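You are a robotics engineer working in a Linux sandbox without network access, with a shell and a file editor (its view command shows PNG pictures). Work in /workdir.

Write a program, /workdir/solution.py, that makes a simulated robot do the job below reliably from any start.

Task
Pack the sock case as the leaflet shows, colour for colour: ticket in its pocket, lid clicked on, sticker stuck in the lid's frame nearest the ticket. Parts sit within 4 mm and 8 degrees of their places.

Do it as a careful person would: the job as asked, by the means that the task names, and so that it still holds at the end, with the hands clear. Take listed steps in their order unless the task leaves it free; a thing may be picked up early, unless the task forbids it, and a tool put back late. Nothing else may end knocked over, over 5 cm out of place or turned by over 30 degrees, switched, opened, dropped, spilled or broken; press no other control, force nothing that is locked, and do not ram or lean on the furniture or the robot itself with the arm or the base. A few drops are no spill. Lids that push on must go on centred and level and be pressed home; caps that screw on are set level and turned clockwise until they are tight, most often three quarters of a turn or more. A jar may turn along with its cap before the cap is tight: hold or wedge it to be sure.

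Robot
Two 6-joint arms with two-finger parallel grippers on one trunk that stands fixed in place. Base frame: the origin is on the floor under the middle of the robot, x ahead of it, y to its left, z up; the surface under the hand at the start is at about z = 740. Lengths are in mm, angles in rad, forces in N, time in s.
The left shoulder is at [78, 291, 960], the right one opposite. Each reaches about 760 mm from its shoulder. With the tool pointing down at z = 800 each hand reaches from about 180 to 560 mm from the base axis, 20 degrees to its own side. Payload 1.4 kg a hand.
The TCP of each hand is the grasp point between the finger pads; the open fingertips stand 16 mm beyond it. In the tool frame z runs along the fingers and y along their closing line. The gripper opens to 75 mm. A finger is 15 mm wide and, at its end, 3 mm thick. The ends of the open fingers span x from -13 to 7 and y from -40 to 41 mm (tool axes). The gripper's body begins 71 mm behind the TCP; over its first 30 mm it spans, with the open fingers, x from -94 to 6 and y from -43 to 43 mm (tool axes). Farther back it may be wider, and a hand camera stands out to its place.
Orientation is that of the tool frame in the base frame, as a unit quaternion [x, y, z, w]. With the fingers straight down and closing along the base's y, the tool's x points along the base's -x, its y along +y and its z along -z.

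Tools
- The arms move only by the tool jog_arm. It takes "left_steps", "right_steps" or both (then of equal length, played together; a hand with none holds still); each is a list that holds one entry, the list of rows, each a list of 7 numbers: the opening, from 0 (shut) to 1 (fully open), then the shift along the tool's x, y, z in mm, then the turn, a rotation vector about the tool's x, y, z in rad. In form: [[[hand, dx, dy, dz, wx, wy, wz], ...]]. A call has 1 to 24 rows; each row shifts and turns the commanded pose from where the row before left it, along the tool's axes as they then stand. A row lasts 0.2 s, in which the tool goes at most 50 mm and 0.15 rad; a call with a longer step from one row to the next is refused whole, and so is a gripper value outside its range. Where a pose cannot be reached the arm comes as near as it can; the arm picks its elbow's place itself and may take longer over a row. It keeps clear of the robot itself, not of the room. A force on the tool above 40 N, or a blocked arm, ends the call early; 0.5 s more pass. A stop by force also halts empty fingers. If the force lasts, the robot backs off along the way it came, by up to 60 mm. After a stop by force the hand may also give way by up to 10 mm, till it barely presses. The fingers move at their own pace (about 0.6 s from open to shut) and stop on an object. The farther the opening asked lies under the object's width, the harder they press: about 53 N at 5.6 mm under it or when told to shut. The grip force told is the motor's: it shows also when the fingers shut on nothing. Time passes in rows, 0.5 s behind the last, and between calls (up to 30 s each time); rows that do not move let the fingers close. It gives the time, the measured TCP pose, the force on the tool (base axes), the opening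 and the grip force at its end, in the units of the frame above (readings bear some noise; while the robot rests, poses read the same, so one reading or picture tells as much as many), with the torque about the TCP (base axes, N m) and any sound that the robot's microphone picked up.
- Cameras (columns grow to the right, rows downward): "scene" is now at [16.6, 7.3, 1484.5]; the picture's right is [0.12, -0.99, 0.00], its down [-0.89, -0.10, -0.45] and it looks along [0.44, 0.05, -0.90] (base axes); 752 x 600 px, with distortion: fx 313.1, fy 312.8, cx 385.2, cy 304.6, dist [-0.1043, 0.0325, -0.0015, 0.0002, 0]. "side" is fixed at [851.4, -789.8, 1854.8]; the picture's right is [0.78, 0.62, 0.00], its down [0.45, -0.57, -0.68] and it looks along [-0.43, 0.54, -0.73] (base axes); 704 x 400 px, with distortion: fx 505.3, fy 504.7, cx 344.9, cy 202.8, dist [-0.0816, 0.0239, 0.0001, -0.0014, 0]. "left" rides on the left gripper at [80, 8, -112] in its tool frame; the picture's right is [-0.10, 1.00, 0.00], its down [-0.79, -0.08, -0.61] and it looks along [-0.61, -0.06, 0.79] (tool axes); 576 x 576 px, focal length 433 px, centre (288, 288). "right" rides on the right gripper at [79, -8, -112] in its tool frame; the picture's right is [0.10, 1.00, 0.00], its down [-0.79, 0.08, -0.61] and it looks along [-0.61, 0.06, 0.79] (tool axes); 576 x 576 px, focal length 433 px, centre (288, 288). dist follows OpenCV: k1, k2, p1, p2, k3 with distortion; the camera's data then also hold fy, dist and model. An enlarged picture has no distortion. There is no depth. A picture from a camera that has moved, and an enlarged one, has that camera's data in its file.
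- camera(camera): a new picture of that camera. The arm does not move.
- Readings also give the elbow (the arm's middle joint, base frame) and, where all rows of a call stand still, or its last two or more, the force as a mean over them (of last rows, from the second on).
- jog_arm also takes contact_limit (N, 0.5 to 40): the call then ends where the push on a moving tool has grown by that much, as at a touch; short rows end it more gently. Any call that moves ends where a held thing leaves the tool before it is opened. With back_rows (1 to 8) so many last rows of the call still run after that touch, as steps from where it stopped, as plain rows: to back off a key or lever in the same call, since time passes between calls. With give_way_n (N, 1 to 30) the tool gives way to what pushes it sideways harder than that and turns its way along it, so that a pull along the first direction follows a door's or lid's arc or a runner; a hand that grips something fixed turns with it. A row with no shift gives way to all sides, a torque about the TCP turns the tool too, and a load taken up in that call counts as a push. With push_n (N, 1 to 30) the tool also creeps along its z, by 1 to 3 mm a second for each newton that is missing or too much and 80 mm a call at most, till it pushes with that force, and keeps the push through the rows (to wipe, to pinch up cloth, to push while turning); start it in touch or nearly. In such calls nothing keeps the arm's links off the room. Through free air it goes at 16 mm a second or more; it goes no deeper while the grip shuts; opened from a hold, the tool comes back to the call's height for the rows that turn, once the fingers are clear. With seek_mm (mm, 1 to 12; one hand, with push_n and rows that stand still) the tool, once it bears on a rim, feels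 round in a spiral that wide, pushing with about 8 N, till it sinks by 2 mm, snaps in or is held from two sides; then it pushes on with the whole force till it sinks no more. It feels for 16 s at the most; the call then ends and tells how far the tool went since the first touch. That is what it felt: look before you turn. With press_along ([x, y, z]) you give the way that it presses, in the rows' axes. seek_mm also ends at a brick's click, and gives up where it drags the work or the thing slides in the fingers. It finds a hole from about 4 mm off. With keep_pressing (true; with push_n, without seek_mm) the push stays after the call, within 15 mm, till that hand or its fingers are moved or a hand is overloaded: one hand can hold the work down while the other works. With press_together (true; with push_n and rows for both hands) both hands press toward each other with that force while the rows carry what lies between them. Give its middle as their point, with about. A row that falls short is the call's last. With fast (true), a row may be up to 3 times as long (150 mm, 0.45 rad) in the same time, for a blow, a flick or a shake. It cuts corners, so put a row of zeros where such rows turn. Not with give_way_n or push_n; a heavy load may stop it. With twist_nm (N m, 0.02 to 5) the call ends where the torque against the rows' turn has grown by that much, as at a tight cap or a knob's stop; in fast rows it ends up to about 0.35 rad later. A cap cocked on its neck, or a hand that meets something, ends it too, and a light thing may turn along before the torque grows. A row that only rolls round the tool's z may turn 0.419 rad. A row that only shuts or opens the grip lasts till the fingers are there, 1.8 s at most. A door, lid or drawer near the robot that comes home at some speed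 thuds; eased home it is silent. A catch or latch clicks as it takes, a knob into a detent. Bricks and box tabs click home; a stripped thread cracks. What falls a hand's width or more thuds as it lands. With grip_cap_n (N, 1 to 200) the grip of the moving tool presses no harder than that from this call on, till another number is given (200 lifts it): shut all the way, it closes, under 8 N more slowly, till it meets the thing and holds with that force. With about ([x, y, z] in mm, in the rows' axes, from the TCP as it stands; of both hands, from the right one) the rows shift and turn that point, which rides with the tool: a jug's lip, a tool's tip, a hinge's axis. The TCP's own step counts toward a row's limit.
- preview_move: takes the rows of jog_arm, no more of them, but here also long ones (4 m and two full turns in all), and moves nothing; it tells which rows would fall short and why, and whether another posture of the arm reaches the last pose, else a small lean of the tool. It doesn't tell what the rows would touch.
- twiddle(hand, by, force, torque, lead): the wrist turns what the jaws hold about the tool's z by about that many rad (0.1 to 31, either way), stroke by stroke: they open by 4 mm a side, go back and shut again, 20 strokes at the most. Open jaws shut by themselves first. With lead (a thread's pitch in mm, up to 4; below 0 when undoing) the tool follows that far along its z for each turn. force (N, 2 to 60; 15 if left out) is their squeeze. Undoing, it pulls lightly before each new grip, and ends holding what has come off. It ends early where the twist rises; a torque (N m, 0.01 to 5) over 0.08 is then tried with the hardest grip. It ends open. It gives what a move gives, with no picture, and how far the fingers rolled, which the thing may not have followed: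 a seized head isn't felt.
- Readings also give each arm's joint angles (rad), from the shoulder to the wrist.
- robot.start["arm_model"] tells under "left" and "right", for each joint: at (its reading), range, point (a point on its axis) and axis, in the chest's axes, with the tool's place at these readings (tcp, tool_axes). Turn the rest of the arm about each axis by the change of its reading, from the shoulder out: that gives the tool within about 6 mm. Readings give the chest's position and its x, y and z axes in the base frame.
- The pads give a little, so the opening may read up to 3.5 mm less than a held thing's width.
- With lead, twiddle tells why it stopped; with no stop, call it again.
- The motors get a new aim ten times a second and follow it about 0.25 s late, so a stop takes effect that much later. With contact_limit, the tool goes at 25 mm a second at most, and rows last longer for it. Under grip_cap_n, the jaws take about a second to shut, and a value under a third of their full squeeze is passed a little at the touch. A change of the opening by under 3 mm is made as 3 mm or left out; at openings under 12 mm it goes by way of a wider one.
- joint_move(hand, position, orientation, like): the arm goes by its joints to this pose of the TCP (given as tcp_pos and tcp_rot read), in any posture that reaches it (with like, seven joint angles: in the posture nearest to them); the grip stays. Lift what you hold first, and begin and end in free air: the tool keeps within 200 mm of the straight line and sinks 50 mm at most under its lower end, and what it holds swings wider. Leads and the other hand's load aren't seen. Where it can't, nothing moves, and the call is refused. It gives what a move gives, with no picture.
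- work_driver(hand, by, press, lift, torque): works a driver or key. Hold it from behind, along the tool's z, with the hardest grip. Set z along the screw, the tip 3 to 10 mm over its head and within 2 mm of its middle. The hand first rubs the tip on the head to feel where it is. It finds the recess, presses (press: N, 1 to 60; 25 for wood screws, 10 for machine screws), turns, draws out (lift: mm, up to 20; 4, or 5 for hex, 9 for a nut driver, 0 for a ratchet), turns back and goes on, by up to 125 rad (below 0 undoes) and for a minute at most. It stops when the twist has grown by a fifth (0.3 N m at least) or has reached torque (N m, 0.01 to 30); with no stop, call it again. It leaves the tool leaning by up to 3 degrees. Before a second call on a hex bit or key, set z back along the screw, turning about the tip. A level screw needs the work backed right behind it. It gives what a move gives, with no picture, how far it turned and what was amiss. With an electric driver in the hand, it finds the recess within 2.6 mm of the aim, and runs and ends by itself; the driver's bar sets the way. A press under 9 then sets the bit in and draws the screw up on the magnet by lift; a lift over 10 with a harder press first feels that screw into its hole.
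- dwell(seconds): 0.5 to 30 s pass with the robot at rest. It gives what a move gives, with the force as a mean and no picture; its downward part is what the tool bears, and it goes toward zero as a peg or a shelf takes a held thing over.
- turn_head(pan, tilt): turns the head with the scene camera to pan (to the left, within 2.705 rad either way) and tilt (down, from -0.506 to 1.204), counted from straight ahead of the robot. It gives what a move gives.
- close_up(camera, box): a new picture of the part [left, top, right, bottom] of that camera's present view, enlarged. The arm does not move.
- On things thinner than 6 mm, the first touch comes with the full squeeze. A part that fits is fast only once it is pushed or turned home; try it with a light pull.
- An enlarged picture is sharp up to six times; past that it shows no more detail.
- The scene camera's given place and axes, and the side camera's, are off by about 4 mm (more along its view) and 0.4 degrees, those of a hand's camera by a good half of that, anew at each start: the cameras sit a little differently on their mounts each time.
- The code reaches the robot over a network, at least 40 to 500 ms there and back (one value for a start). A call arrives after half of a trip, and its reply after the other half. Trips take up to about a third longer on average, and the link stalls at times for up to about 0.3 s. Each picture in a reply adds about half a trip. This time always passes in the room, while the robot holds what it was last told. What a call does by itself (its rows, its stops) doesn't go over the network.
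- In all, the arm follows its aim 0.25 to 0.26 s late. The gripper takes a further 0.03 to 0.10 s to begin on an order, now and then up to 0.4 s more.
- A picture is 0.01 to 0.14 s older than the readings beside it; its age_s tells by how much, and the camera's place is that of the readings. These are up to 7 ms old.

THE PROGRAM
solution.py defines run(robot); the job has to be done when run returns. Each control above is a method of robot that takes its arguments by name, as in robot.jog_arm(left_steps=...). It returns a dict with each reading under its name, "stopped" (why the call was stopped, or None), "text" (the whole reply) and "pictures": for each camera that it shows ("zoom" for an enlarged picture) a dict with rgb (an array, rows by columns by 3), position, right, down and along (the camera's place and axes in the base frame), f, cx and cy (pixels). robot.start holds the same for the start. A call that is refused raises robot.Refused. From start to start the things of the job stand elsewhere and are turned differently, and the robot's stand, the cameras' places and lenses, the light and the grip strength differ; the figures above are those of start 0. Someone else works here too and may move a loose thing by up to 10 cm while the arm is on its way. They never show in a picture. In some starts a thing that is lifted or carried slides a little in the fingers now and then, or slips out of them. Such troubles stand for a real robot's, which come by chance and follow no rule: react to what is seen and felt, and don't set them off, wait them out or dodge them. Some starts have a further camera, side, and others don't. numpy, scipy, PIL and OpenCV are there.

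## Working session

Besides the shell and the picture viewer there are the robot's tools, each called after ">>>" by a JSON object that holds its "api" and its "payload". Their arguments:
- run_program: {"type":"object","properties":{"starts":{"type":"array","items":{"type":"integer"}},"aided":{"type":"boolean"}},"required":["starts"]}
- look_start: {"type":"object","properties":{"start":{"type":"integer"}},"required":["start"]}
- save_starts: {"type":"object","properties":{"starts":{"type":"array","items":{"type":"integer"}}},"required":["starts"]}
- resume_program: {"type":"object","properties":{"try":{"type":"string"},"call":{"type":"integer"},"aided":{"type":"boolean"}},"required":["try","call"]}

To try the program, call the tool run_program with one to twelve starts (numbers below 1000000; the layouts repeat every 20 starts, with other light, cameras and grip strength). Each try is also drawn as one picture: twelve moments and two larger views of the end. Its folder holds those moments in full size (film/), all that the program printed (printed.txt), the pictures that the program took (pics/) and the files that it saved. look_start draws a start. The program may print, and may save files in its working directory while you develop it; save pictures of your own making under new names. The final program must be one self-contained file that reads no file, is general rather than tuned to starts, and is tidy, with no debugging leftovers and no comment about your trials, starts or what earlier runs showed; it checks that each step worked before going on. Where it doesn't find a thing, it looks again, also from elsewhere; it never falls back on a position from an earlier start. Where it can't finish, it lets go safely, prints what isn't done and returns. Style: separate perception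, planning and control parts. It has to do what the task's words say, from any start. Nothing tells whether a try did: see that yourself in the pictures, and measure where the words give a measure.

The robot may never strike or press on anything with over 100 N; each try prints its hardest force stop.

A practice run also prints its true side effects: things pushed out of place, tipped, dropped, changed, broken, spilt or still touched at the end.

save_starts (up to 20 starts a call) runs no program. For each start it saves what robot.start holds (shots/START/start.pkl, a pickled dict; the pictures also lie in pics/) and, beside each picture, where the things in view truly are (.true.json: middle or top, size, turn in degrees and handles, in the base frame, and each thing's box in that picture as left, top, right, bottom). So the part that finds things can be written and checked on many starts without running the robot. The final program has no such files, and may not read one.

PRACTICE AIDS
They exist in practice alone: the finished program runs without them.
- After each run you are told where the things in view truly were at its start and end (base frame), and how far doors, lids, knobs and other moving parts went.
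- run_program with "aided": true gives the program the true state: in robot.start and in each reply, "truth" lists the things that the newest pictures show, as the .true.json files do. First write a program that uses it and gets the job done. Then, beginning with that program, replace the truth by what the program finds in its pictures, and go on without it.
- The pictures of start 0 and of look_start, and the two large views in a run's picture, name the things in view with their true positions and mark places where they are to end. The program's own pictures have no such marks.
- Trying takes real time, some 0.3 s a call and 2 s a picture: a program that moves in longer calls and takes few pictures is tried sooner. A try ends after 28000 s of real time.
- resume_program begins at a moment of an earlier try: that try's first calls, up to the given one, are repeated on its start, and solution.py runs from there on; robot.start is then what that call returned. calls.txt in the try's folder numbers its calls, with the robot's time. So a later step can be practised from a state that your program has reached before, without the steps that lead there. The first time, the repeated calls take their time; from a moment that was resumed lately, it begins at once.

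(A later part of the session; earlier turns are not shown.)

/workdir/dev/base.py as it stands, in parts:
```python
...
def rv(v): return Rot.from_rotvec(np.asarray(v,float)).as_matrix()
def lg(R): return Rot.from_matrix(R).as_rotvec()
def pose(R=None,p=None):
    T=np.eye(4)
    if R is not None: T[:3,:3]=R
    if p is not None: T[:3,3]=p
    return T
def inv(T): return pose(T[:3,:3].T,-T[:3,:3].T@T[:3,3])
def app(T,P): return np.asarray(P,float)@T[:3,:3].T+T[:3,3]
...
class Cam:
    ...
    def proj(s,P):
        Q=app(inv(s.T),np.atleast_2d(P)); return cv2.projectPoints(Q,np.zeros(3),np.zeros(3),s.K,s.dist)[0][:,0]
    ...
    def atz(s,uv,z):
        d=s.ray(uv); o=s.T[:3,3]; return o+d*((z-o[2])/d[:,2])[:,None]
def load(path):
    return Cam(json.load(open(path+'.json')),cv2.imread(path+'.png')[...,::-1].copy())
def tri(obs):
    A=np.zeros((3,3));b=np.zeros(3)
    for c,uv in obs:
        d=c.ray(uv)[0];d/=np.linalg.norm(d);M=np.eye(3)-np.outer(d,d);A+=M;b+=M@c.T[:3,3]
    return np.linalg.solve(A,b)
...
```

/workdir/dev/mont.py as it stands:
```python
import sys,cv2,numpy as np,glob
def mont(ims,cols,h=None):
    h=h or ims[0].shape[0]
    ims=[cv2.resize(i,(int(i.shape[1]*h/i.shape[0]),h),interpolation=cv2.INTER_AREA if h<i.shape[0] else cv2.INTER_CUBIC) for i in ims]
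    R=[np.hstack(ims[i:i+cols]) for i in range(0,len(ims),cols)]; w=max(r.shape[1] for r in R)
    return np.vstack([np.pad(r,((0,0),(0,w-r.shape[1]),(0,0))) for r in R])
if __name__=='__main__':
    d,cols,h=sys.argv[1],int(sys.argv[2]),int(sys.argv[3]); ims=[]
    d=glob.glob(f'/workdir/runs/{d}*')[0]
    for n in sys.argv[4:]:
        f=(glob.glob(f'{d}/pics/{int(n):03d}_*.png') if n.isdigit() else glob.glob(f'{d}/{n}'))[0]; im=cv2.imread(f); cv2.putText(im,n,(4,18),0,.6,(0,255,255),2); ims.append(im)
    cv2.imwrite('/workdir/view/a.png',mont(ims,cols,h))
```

View /workdir/view/a.png

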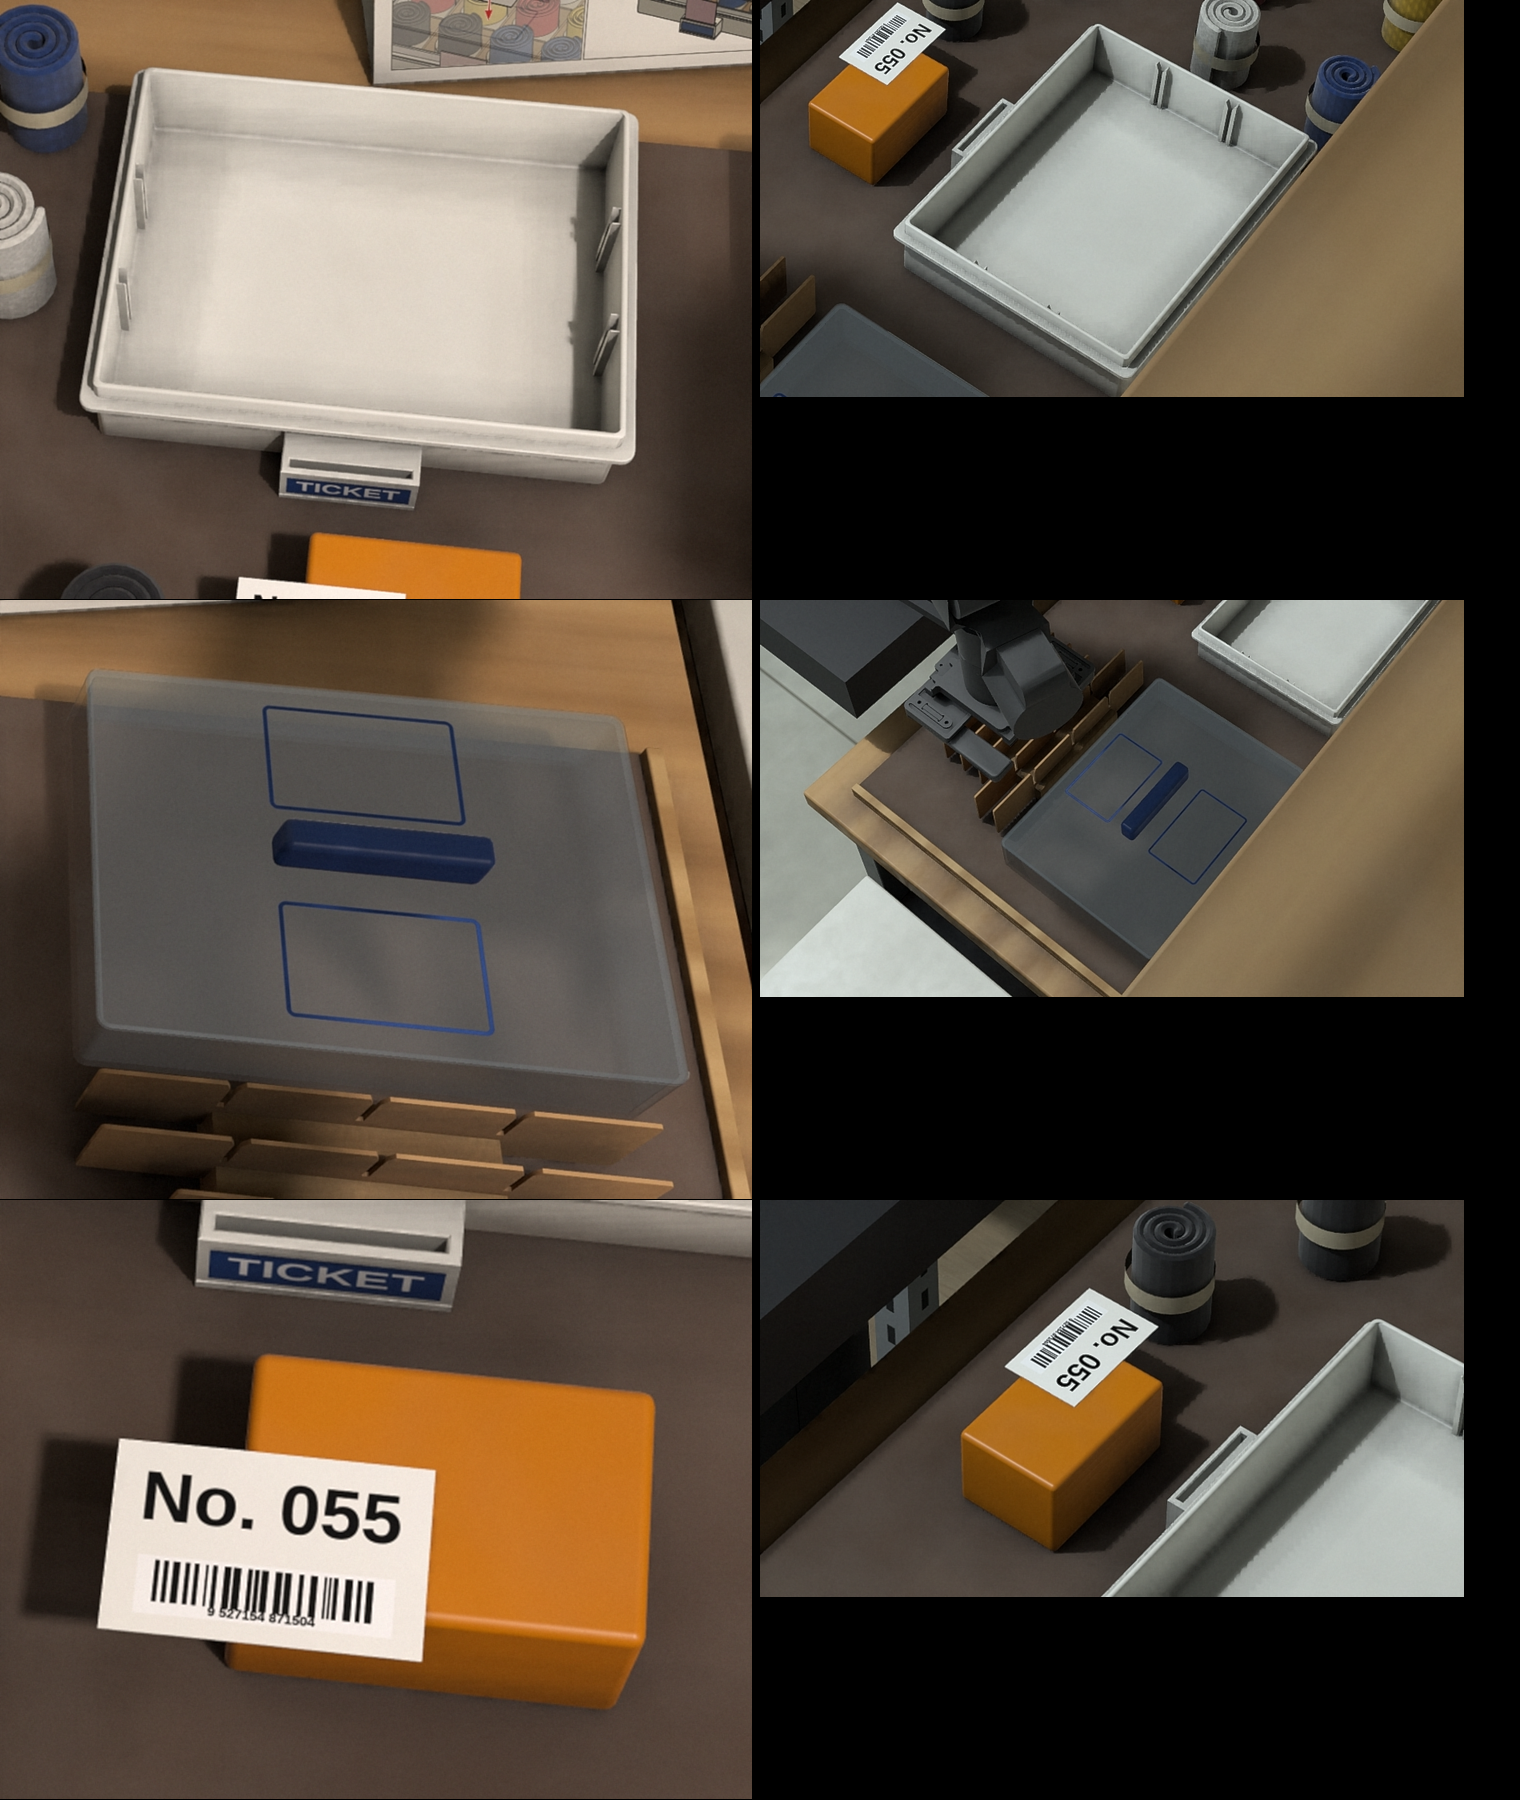

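```bash
cd /workdir; cat > dev/tri1.py <<'EOF'
from base import *
from scipy.optimize import least_squares
p='/workdir/runs/007_start0/pics/'
C={i:load(p+f'{i:03d}_zoom') for i in (5,15,11,17,10,16)}
P={'rimFL':{5:(147,70),15:(546,138)},'rimFR':{5:(624,114),15:(368,366)},'rimNR':{5:(620,434),15:(149,222)},'rimNL':{5:(96,386),15:(337,26)},
'flNR':{5:(634,463),15:(133,233)},'botNR':{5:(606,483),15:(145,272)},
'nFL':{11:(281,303),17:(401,161)},'nFR':{11:(480,319),17:(352,221)},'nNR':{11:(493,434),17:(307,192)},'nNL':{11:(289,415),17:(361,134)},
'fFL':{11:(264,107),17:(486,219)},'fFR':{11:(453,123),17:(435,283)},'fNR':{11:(464,224),17:(389,251)},'fNL':{11:(273,206),17:(441,189)},
'lidNL':{11:(98,426),17:(398,79)},'lidNR':{11:(686,481),17:(243,243)},
'stFL':{10:(119,239),16:(398,127)},'stFR':{10:(436,270),16:(316,207)},'stNR':{10:(422,462),16:(245,166)},'stNL':{10:(97,428),16:(329,89)},
'blFR':{10:(655,193),16:(294,290)},'blNR':{10:(645,441),16:(201,236)},'blFL':{10:(256,154),16:(403,183)},'blbot':{10:(613,508),16:(203,297)},
'pkNR':{10:(461,59),16:(408,298)},'pkNL':{10:(197,36),16:(481,227)},
'd1L':{11:(99,470),17:(382,61)},'d1R':{11:(663,525),17:(234,199)},'d2L':{11:(99,524),17:(364,50)},'d2R':{11:(673,583),17:(217,188)}}
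known={'d1L':(346,-196,795),'d1R':(346,-424,795),'d2L':(321,-196,795),'d2R':(321,-424,795)}
T0={i:c.T.copy() for i,c in C.items()}
def setc(x):
    for i,c in C.items():
        d=x[:6] if i<12 else x[6:]; c.T=pose(rv(d[:3]*.004)@T0[i][:3,:3],T0[i][:3,3]+d[3:]*3)
def f(x):
    setc(x); r=list(x)
    for n,o in P.items():
        X=np.array(known[n],float) if n in known else tri([(C[i],u) for i,u in o.items()])
        for i,u in o.items(): r+=list((C[i].proj(X)[0]-u)/1.5)
        if n in('botNR','blbot'): r.append(X[2]-749)
    return r
x=least_squares(f,np.zeros(12),loss='soft_l1').x; print(x); setc(x)
for n,o in P.items():
    X=tri([(C[i],u) for i,u in o.items()]); print(n,X.round(1),[np.round(C[i].proj(X)[0]-u,0) for i,u in o.items()])
pickle.dump(x,open('/workdir/dev/x7.pkl','wb'))
print('plate corner'); c=C[17]; 
s=load(p+'004_scene'); s.T=C[5].T
for z in (880,890,900,905): print(z,c.atz([[86,81]],z)[0],s.atz([[400,377],[240,362]],z)[:,0])
print('pocket',C[10].atz([[214,15],[450,36],[448,53],[212,32]],769))
print('handle top',C[11].atz([[287,220],[494,237],[495,258],[282,242]],808), 'base',C[11].atz([[273,264],[479,283]],791))
EOF
cd dev; python3 tri1.py
```

```text
[-0.74  0.19 -0.73 -0.81 -0.8   1.18  0.09  0.51 -0.49 -0.17 -0.98  0.92]
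rimFL [542.5 105.  796.5] [array([-0., -0.]), array([-0.,  0.])]
rimFR [ 546.5 -127.4  791.3] [array([0., 0.]), array([ 0., -0.])]
rimNR [ 369.9 -126.4  797.9] [array([-0., -0.]), array([-0.,  0.])]
rimNL [368.1 104.5 796.5] [array([-1., -1.]), array([-0.,  0.])]
flNR [ 362.1 -134.4  787.5] [array([-1., -1.]), array([-1.,  0.])]
botNR [ 370.5 -130.2  746.2] [array([-0., -1.]), array([-0.,  0.])]
nFL [ 436.6 -279.1  789.4] [array([1., 1.]), array([ 1., -0.])]
nFR [ 439.6 -362.4  789.9] [array([-3., -3.]), array([-2.,  0.])]
nNR [ 384.5 -363.6  787.6] [array([-1., -1.]), array([-0.,  0.])]
nNL [ 383.6 -279.1  787.4] [array([-0., -0.]), array([-0.,  0.])]
fFL [ 540.7 -278.6  788.6] [array([1., 1.]), array([ 0., -0.])]
fFR [ 541.7 -362.8  789.7] [array([-1., -1.]), array([-1.,  0.])]
fNR [ 487.8 -363.   788.2] [array([-0., -0.]), array([-0.,  0.])]
fNL [ 486.9 -279.3  788.6] [array([1., 1.]), array([ 0., -0.])]
lidNL [ 370.1 -200.2  784.6] [array([1., 1.]), array([ 1., -0.])]
lidNR [ 372.4 -441.9  786. ] [array([-1., -0.]), array([-0.,  0.])]
stFL [283.9  31.2 798.7] [array([-0., -0.]), array([-0.,  0.])]
stFR [284.6 -38.6 799.4] [array([-1., -1.]), array([-1.,  0.])]
stNR [240.1 -38.8 799.8] [array([-0., -0.]), array([-0.,  0.])]
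stNL [240.   31.  798.8] [array([0., 0.]), array([ 0., -0.])]
blFR [308.6 -86.3 797.9] [array([0., 0.]), array([ 0., -0.])]
blNR [250.9 -86.6 797.1] [array([1., 1.]), array([ 1., -0.])]
blFL [308.2   3.  797.3] [array([0., 0.]), array([ 0., -0.])]
blbot [250.6 -86.2 749.6] [array([0., 0.]), array([ 0., -0.])]
pkNR [345.6 -42.5 778.2] [array([0., 0.]), array([ 0., -0.])]
pkNL [345.7  19.5 775.7] [array([0., 0.]), array([ 0., -0.])]
d1L [ 345.8 -197.4  793.1] [array([1., 1.]), array([ 0., -0.])]
d1R [ 342.  -418.8  803.8] [array([1., 1.]), array([ 1., -0.])]
d2L [ 321.4 -197.4  792.5] [array([2., 2.]), array([ 1., -0.])]
d2R [ 318.9 -419.9  801.2] [array([-0., -0.]), array([-0.,  0.])]
plate corner
880 [ 177.12 -441.76  880.  ] [160.12 150.83]
890 [ 184.02 -445.36  890.  ] [157.72 148.58]
900 [ 190.91 -448.95  900.  ] [155.32 146.34]
905 [ 194.35 -450.74  905.  ] [154.12 145.21]
pocket [[354.83  16.19 769.  ]
 [355.71 -40.02 769.  ]
 [351.22 -39.84 769.  ]
 [350.34  16.22 769.  ]]
handle top [[ 467.6  -276.62  808.  ]
 [ 469.09 -364.81  808.  ]
 [ 458.45 -363.98  808.  ]
 [ 456.12 -273.71  808.  ]] base [[ 455.35 -275.97  791.  ]
 [ 455.89 -364.73  791.  ]]
```

```bash
cd /workdir/dev; cat > fit0.py <<'EOF'
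# offline geometry calibration helpers
from base import *
def seg(a,b,out,step=4,trim=0,n=None):
    a=np.array(a,float);b=np.array(b,float);L=np.linalg.norm(b-a); n=n or max(2,int((L-2*trim)/step))
    t=np.linspace(trim/L,1-trim/L,n)[:,None]
    return np.hstack([a+(b-a)*t,np.tile((b-a)/L,(n,1)),np.tile(out,(n,1))])
def px(K,P): return P[:,:2]/P[:,2:]*K[0,0]+K[:2,2]
def profile(img,uv,nr,reach,along=2):
    s=np.arange(-reach-2,reach+2.01,1.); t=np.c_[-nr[:,1],nr[:,0]]; acc=0
    for k in (-along,0,along):
        g=(uv[:,None]+k*t[:,None]+s[None,:,None]*nr[:,None]).astype(np.float32)
        acc=acc+cv2.remap(img,g[...,0]-.5,g[...,1]-.5,cv2.INTER_LINEAR,borderMode=cv2.BORDER_REPLICATE)
    return s,acc/3
def edges(img,uv,nr,reach,thr):
    s,p=profile(img,uv,nr,reach); g=p[:,:-2]-p[:,2:]; s=s[1:-1]
    pk=(g[:,1:-1]>=g[:,:-2])&(g[:,1:-1]>g[:,2:])
    sc=np.where(pk,g[:,1:-1]*(1-.5*(s[1:-1]/reach)**2),0); k=sc.argmax(1)+1; i=np.arange(len(k))
    a,b,c=g[i,k-1],g[i,k],g[i,k+1]; off=s[k]+.5*(a-c)/np.minimum(a-2*b+c,-1e-6)
    return off,np.where(sc.max(1)>thr,b,0)
G0=dict(ai=87.5,bi=117,ao=90,bo=119.5,zr=797,af=95.5,bf=125,zf=787.5,zf2=785.5,ab=90,bb=119.5,zb=749,px=111.5,py=31,zp=777,sa=103.5,sb=108,sy=28)
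def case_edges(G,eye,G1=None):
    G1=G1 or G; E=[];names=[]
    def add(n,e): E.append(e); names.extend([n]*len(e))
    for ax in (0,1):
        for sg in (1,-1):
            o=np.zeros(3);o[ax]=sg; t=np.zeros(3);t[1-ax]=1
            def line(g,u,v,z,out,trim=8):
                h=(g[u],g[v]); c=o*h[ax]+[0,0,g[z]]; return seg(c-t*h[1-ax],c+t*h[1-ax],out,trim=trim,n=40 if ax==0 else 30)
            e=eye[ax]*sg
            cand=[('rim','ao','bo','zr'),('flange','af','bf','zf'),('flange2','af','bf','zf2'),('bottom','ab','bb','zb')]
            sl=[((G1[c[1]],G1[c[2]])[ax]-e)/(eye[2]-G1[c[3]]) for c in cand]; c=cand[int(np.argmax(sl))]
            add(c[0],line(G,*c[1:],o))
            add('inner',line(G,'ai','bi','zr',-o))
    x,y,z=G['px'],G['py'],G['zp']
    add('slot',seg([-G['sa'],-G['sy'],z],[-G['sa'],G['sy'],z],[-1,0,0],trim=3,n=12)); add('slot',seg([-G['sb'],-G['sy'],z],[-G['sb'],G['sy'],z],[1,0,0],trim=3,n=12))
    for sg in (1,-1):
        add('slot',seg([-G['sa'],sg*G['sy'],z],[-G['sb'],sg*G['sy'],z],[0,-sg,0],trim=1.5,n=3))
        add('pocket',seg([-102,sg*y,z],[-x,sg*y,z],[0,sg,0],trim=1.5,n=4))
    add('pocket',seg([-x,-y,z],[-x,y,z],[-1,0,0],trim=3,n=12))
    return np.vstack(E),np.array(names)
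def draw(rgb,uv,col,k=1):
    for u in uv:
        if np.abs(u).max()<5000: cv2.circle(rgb,(int((u[0]*k-.5)*16),int((u[1]*k-.5)*16)),16,col,-1,cv2.LINE_AA,4)
EOF
cat > cal1.py <<'EOF'
from fit0 import *
from mont import mont
start,sc,log=pickle.load(open('/workdir/runs/007_start0/log.pkl','rb'))
CASE=pose(rv([0,0,0.004]),[457,-11.3,0])
FM=[np.array([[160,445],[182,225],[172,215],[130,268],[0,365],[0,576],[576,576],[576,395],[455,290],[410,232],[392,240],[393,490],[290,488],[288,435],[165,425]])]
def mask(side):
    m=np.zeros((576,576),np.uint8); cv2.fillPoly(m,FM,1); m=cv2.dilate(m,np.ones((13,13)))
    return m if side=='right' else m[:,::-1]
def coarse(c,side,Th):
    f=np.log(c.rgb.min(2).astype(np.float32)+15); f=cv2.GaussianBlur(f,(0,0),3.5)
    gx=cv2.Sobel(f,cv2.CV_32F,1,0)/8; gy=cv2.Sobel(f,cv2.CV_32F,0,1)/8; m=1-mask(side); gx*=m; gy*=m
    E,n=case_edges(G0,app(inv(CASE),c.T[:3,3])); E=E[np.isin(n,['rim','flange','flange2','bottom'])]
    W=app(Th,[-44,0,-170]); best=(-1,None)
    g=np.radians(np.arange(-7,7.1,1))
    for a in g:
     for b in g:
      for d in g:
        R=rv([a,b,d]); T=pose(R,W-R@W)@c.T; X=inv(T)@CASE
        P=app(X,E[:,:3]); uv=px(c.K,P); t=px(c.K,P+E[:,3:6]@X[:3,:3].T)-uv; o=px(c.K,P+E[:,6:]@X[:3,:3].T)-uv
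        nr=np.c_[-t[:,1],t[:,0]]; nr*=(np.sign((nr*o).sum(1))/np.linalg.norm(nr,axis=1))[:,None]
        ok=(uv>0).all(1)&(uv<575).all(1)&(P[:,2]>0); i=uv[ok].astype(int)
        s=np.clip(-(gx[i[:,1],i[:,0]]*nr[ok,0]+gy[i[:,1],i[:,0]]*nr[ok,1]),0,.06).sum()
        if s>best[0]: best=(s,T,np.degrees([a,b,d]))
    return best
V=[]
for k,l in enumerate(log):
    if k in range(10,16) or k>21: continue
    c=Cam(l['pic']); s,T,a=coarse(c,l['side'],l['T']); print(k,l['side'],round(s,2),a); V.append((k,T))
pickle.dump(V,open('V.pkl','wb'))
ims=[]
for k,T in V:
    c=Cam(log[k]['pic']); im=c.rgb[...,::-1].copy(); E,n=case_edges(G0,app(inv(CASE),T[:3,3])); draw(im,px(c.K,app(inv(T)@CASE,E[:,:3])),(0,0,255)); ims.append(im)
cv2.imwrite('/workdir/view/a.png',mont(ims,4,400))
EOF
time python3 cal1.py
```

```text
0 right 3.12 [-3.  2.  2.]
1 right 2.47 [-3.  1.  2.]
2 right 3.08 [-4.  3.  2.]
3 right 2.6 [-4.  4.  2.]
4 right 2.04 [-5.  4.  5.]
5 right 3.18 [-5.  2.  3.]
6 right 3.33 [-5.  0.  1.]
7 right 2.53 [-5.  3. -4.]
8 right 1.92 [-6. -1.  3.]
9 right 4.44 [-5.  0.  2.]
16 left 3.96 [ 1.  1. -3.]
17 left 3.85 [ 0.  1. -2.]
18 left 4.16 [ 2.  0. -3.]
19 left 3.55 [ 3.  0. -3.]
20 left 3.36 [ 2. -1. -3.]
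21 left 2.6 [ 2. -1. -4.]
real	0m5.455s
user	0m5.401s
sys	0m0.181s
```

View /workdir/view/a.png

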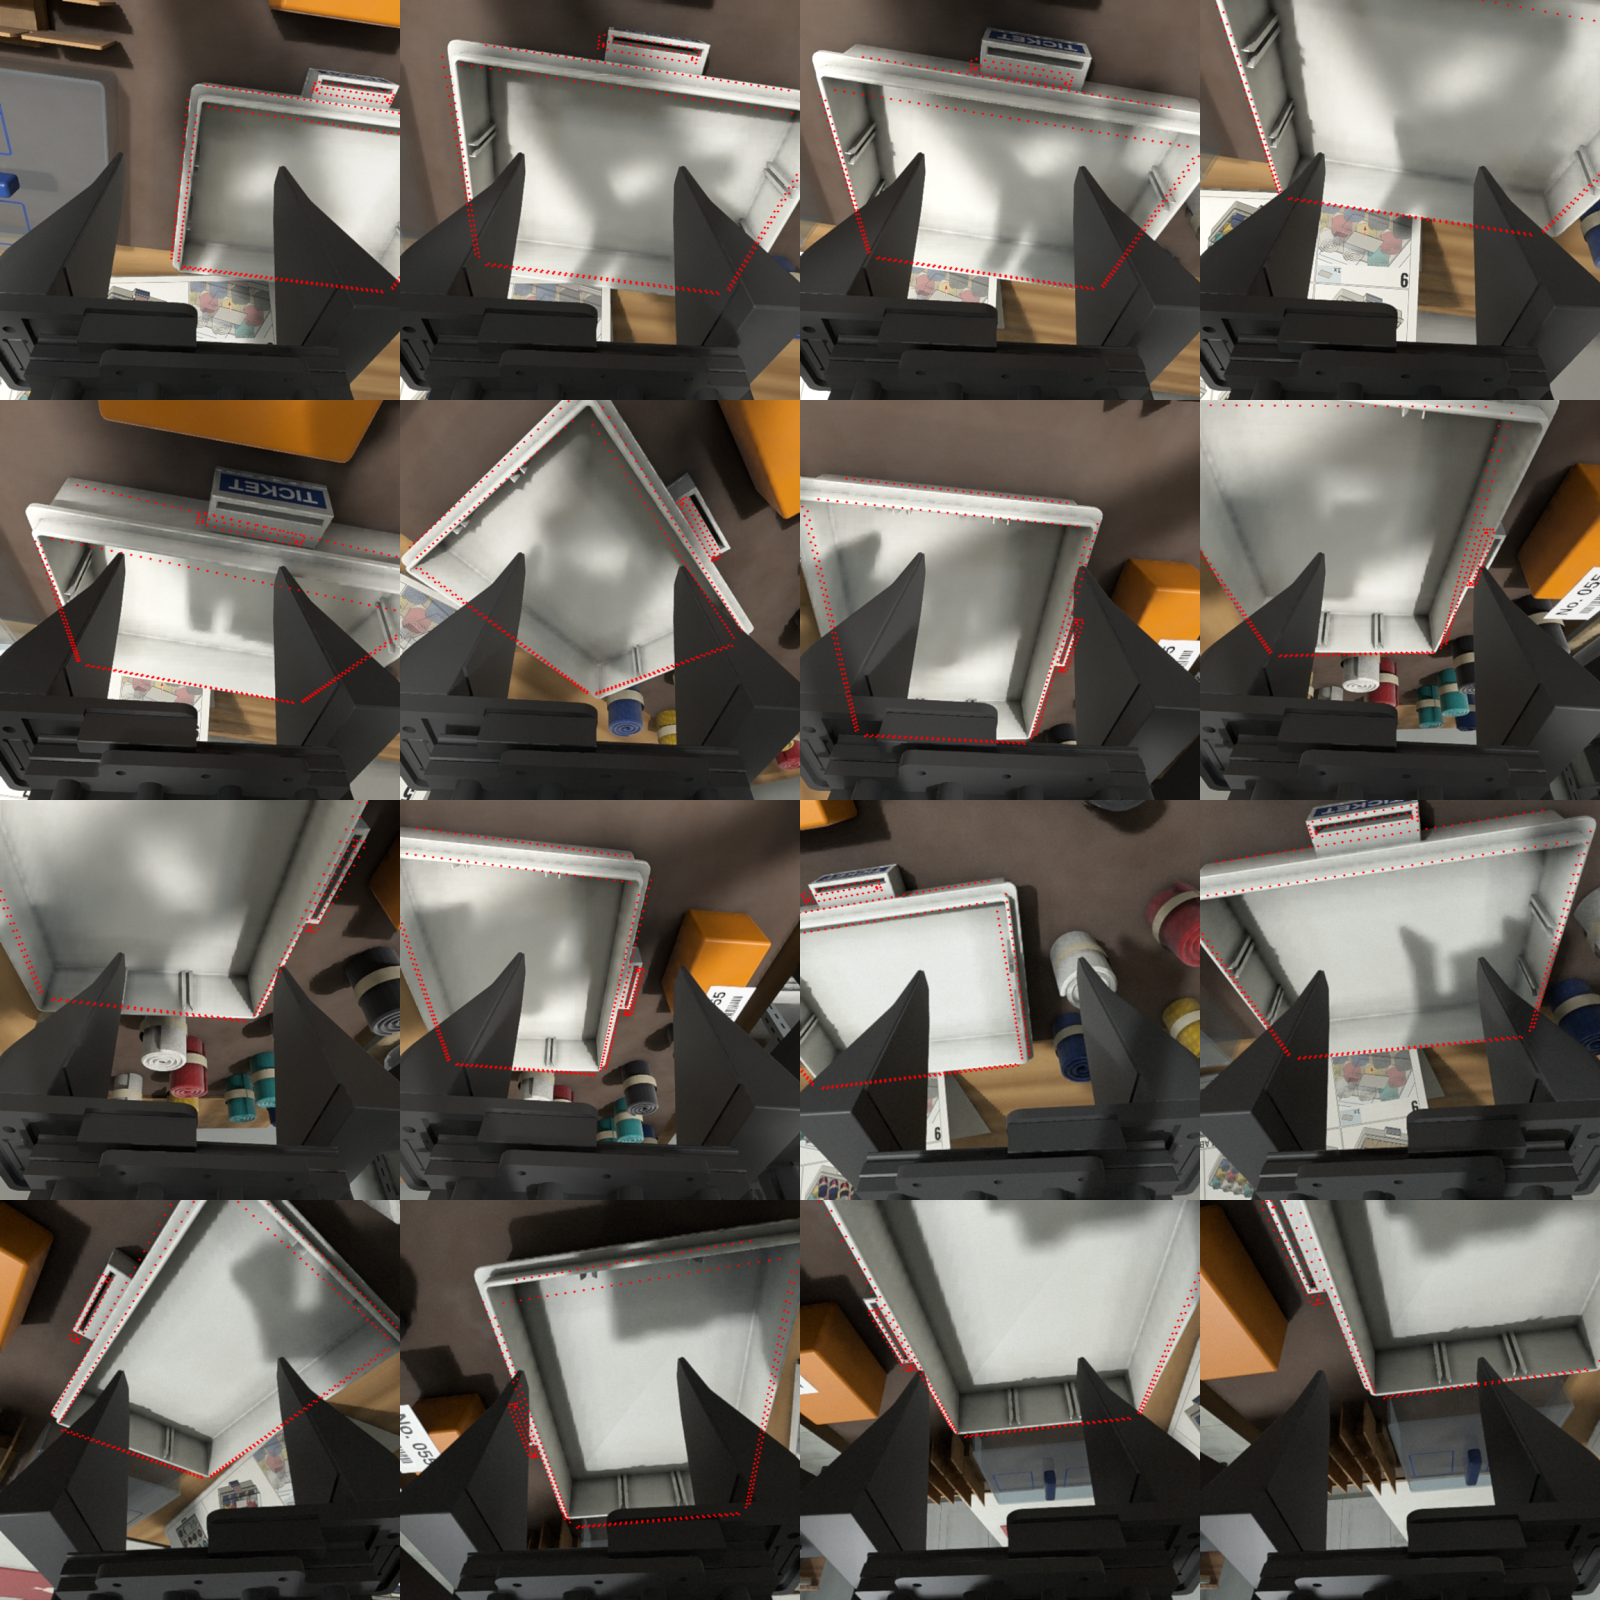

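```bash
cd /workdir/dev; sed -i 's/W=app(Th,\[-44,0,-170\])/W=Th[:3,3]/' cal1.py; python3 cal1.py; cat > cal2.py <<'EOF'
from fit0 import *
from mont import mont
from scipy.optimize import least_squares
import cal1
from cal1 import log,sc,mask,CASE,V
np.set_printoptions(suppress=True,precision=2,linewidth=170)
def feat(c): return cv2.GaussianBlur(np.log(c.rgb.min(2).astype(np.float32)+15),(0,0),.8)
def delta(x,W): R=rv(x[:3]/300); return pose(R,W-R@W+x[3:6])
def measure(c,f,m,T,G,reach,use=None):
    E,n=case_edges(G,app(inv(CASE),T[:3,3])); X=inv(T)@CASE
    P=app(X,E[:,:3]); uv=px(c.K,P); t=px(c.K,P+E[:,3:6]@X[:3,:3].T)-uv; o=px(c.K,P+E[:,6:]@X[:3,:3].T)-uv
    nr=np.c_[-t[:,1],t[:,0]]; nr*=(np.sign((nr*o).sum(1))/np.linalg.norm(nr,axis=1))[:,None]
    h,w=f.shape; ok=(uv>3).all(1)&(uv<[w-3,h-3]).all(1)&(P[:,2]>20)
    if m is not None: i=np.clip(uv,0,575).astype(int); ok&=m[i[:,1],i[:,0]]==0
    off,st=edges(f,np.clip(uv,-99,999),nr,reach,.05); ok&=st>0
    if use: ok&=np.isin(n,use)
    return ok,uv+off[:,None]*nr,nr,n,np.minimum(st/.2,1)
SIL=['rim','flange','flange2','bottom']
def refine(c,side,T,W,G,reaches):
    f=feat(c); m=mask(side)
    for reach in reaches:
        ok,tg,nr,n,w=measure(c,f,m,T,G,reach,SIL+['pocket'] if reach>8 else None); E,_=case_edges(G,app(inv(CASE),T[:3,3]))
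        def r(x): return np.r_[(w*((px(c.K,app(inv(delta(x,W)@T)@CASE,E[:,:3]))-tg)*nr).sum(1))[ok],x*.3]
        s=least_squares(r,np.zeros(6),loss='cauchy',f_scale=reach/4); T=delta(s.x,W)@T
    return T,s.fun
if __name__=='__main__':
    Ts={}
    for k,T in V:
        l=log[k]; c=Cam(l['pic']); T,r=refine(c,l['side'],T,l['T'][:3,3],G0,[20,14,10,7,5,4]); Ts[k]=T
    # joint refinement with geometry
    names=[n for n in G0 if n not in('zb',)]; G=dict(G0)
    x7=pickle.load(open('x7.pkl','rb'))
    views=[(Cam(log[k]['pic']),mask(log[k]['side']),k) for k in Ts]
    for key,idx,d in (('s',1,x7[:6]),('d',10,x7[6:])):
        c=Cam(sc[idx]); Ts[key]=pose(rv(d[:3]*.004)@c.T[:3,:3],c.T[:3,3]+d[3:]*3); views.append((c,None,key))
    F=[feat(c) for c,_,_ in views]
    for reach in (7,5,4,3,3,3):
        M=[measure(c,f,m,Ts[k],G,reach+(3 if m is None and reach>4 else 0)) for (c,m,k),f in zip(views,F)]
        def r(x):
            g=dict(G); 
            for n,v in zip(names,x): g[n]=G[n]+v
            out=[np.array([g[n]-G0[n] for n in names])*.5]
            for j,((c,m,k),(ok,tg,nr,n,w)) in enumerate(zip(views,M)):
                y=x[len(names)+6*j:][:6]; E,_=case_edges(g,app(inv(CASE),Ts[k][:3,3]),G)
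                T=delta(y,np.array([457,-11,790.]))@Ts[k]
                out+=[(w*((px(c.K,app(inv(T)@CASE,E[:,:3]))-tg)*nr).sum(1))[ok],y*.1]
                if m is None: out.append((T[:3,3]-c.T[:3,3])/3); out.append(lg(T[:3,:3]@c.T[:3,:3].T)/.004)
            return np.concatenate(out)
        s=least_squares(r,np.zeros(len(names)+6*len(views)),loss='cauchy',f_scale=.7,max_nfev=8)
        for n,v in zip(names,s.x): G[n]=round(G[n]+v,2)
        for j,(c,m,k) in enumerate(views): Ts[k]=delta(s.x[len(names)+6*j:][:6],np.array([457,-11,790.]))@Ts[k]
        print(reach,np.median(np.abs(s.fun)),{k:float(v) for k,v in G.items()})
    pickle.dump((G,Ts),open('G.pkl','wb'))
    ims=[]
    for c,m,k in views:
        T=Ts[k]
        if m is not None:
            l=log[k]; D=T@inv(c.T); print(k,l['side'],l['q'],app(D,l['T'][:3,3])-l['T'][:3,3],np.degrees(lg(D[:3,:3])))
        im=c.rgb[...,::-1].copy(); E,n=case_edges(G,app(inv(CASE),T[:3,3])); draw(im,px(c.K,app(inv(T)@CASE,E[:,:3])),(0,0,255)); ims.append(im)
    cv2.imwrite('/workdir/view/a.png',mont(ims[:16],4,400))
EOF
sed -i 's/^V=\[\]/V=pickle.load(open("V.pkl","rb"))\nif __name__=="__main__": V=[]/; s/^for k,l in enumerate(log):/for k,l in enumerate(log if not V else []):/' cal1.py; time python3 cal2.py
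```

```text
0 right 2.69 [-7.  4.  0.]
1 right 2.66 [-7.  2.  1.]
2 right 2.55 [-4.  5.  5.]
3 right 1.87 [-7.  7. -4.]
4 right 3.15 [-5.  6.  3.]
5 right 3.18 [-7.  4. -1.]
6 right 1.91 [-7.  0.  3.]
7 right 2.72 [-7. -1.  4.]
8 right 1.49 [ 7. -3. -4.]
9 right 3.24 [-6.  2.  2.]
16 left 3.76 [-2.  2.  2.]
17 left 3.81 [0. 2. 0.]
18 left 4.89 [ 1.  1. -1.]
19 left 4.42 [ 2.  0. -2.]
20 left 3.56 [ 3. -2. -4.]
21 left 2.47 [ 3. -1. -2.]
7 0.2519474799002354 {'ai': 86.48, 'bi': 115.3, 'ao': 89.33, 'bo': 118.59, 'zr': 796.67, 'af': 95.61, 'bf': 124.25, 'zf': 785.67, 'zf2': 786.95, 'ab': 89.1, 'bb': 117.85, 'zb': 749.0, 'px': 111.3, 'py': 31.21, 'zp': 774.59, 'sa': 104.19, 'sb': 107.95, 'sy': 27.35}
5 0.21077801445227534 {'ai': 86.45, 'bi': 115.44, 'ao': 89.35, 'bo': 118.65, 'zr': 796.45, 'af': 95.63, 'bf': 124.65, 'zf': 785.77, 'zf2': 785.49, 'ab': 89.07, 'bb': 117.99, 'zb': 749.0, 'px': 111.44, 'py': 31.31, 'zp': 774.25, 'sa': 104.24, 'sb': 108.01, 'sy': 27.37}
4 0.18445627463841907 {'ai': 86.22, 'bi': 115.07, 'ao': 89.13, 'bo': 118.29, 'zr': 795.49, 'af': 95.34, 'bf': 124.31, 'zf': 784.65, 'zf2': 784.41, 'ab': 89.14, 'bb': 118.09, 'zb': 749.0, 'px': 111.14, 'py': 31.21, 'zp': 773.47, 'sa': 104.03, 'sb': 107.77, 'sy': 27.29}
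3 0.16745658298845273 {'ai': 86.23, 'bi': 115.07, 'ao': 89.11, 'bo': 118.29, 'zr': 795.11, 'af': 95.35, 'bf': 124.32, 'zf': 784.23, 'zf2': 783.99, 'ab': 89.32, 'bb': 118.23, 'zb': 749.0, 'px': 111.16, 'py': 31.22, 'zp': 773.12, 'sa': 104.06, 'sb': 107.8, 'sy': 27.28}
3 0.16777737238973192 {'ai': 86.23, 'bi': 115.07, 'ao': 89.11, 'bo': 118.29, 'zr': 795.0, 'af': 95.36, 'bf': 124.32, 'zf': 784.12, 'zf2': 783.84, 'ab': 89.37, 'bb': 118.27, 'zb': 749.0, 'px': 111.17, 'py': 31.22, 'zp': 772.99, 'sa': 104.07, 'sb': 107.81, 'sy': 27.28}
3 0.16859905350658683 {'ai': 86.27, 'bi': 115.12, 'ao': 89.15, 'bo': 118.33, 'zr': 794.64, 'af': 95.39, 'bf': 124.36, 'zf': 783.75, 'zf2': 783.46, 'ab': 89.53, 'bb': 118.44, 'zb': 749.0, 'px': 111.22, 'py': 31.23, 'zp': 772.6, 'sa': 104.12, 'sb': 107.86, 'sy': 27.29}
0 right [0.48 0.57 1.42 1.16 1.57 0.48] [ 16.01 -20.04   4.41] [ 1.66 10.35  2.05]
1 right [0.63 0.89 1.01 1.26 1.57 0.63] [  4.85 -15.64  -7.91] [-2.86  3.59  1.95]
2 right [0.73 0.72 1.31 0.98 1.69 0.72] [-0.96 -6.41 -5.67] [-1.84  3.91  5.98]
3 right [0.66 0.72 1.32 0.82 1.78 0.63] [  4.87 -17.17 -12.48] [-3.92  4.33  1.9 ]
4 right [0.78 0.54 1.74 0.61 1.81 0.75] [ 3.52 -4.33 -5.76] [-3.72  5.49  4.1 ]
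5 right [ 0.62  0.61  1.42  0.95  1.54 -0.16] [  5.26 -14.53  -9.49] [-3.44  3.82  1.9 ]
6 right [ 0.58  0.74  1.3   1.11  1.57 -0.99] [  7.42 -11.22  -7.95] [-3.31  4.72  2.13]
7 right [ 0.55  0.63  1.46  0.87  1.27 -1.  ] [  5.   -11.46 -11.36] [-3.18  3.92  2.04]
8 right [ 0.69  0.82  1.15  0.96  1.3  -0.85] [22.06 -6.82  8.15] [ 2.85  4.43 -0.47]
9 right [ 0.56  0.5   1.5   1.05  1.42 -1.  ] [  6.29 -11.93  -9.22] [-3.12  4.17  1.89]
16 left [0.5  0.58 1.39 1.17 1.57 0.5 ] [-2.83 -1.49 -7.44] [-0.09 -0.41 -1.83]
17 left [0.7  0.77 1.19 1.06 1.68 0.7 ] [-2.16 -0.9  -7.52] [ 0.65  0.07 -1.77]
18 left [ 0.66  0.66  1.32  0.99  1.55 -0.13] [-1.43 -0.36 -7.6 ] [ 0.82 -0.45 -1.68]
19 left [ 0.64  0.81  1.16  1.17  1.57 -0.93] [-0.57 -1.4  -7.43] [ 0.5  -0.39 -1.69]
20 left [ 0.62  0.72  1.31  0.91  1.29 -0.92] [-0.17 -1.58 -7.59] [ 1.03 -0.83 -1.75]
21 left [ 0.76  0.77  1.22  0.9   1.32 -0.78] [ 0.57 -1.78 -7.44] [ 1.68 -0.8  -1.91]
real	0m55.680s
user	1m0.558s
sys	0m0.202s
```

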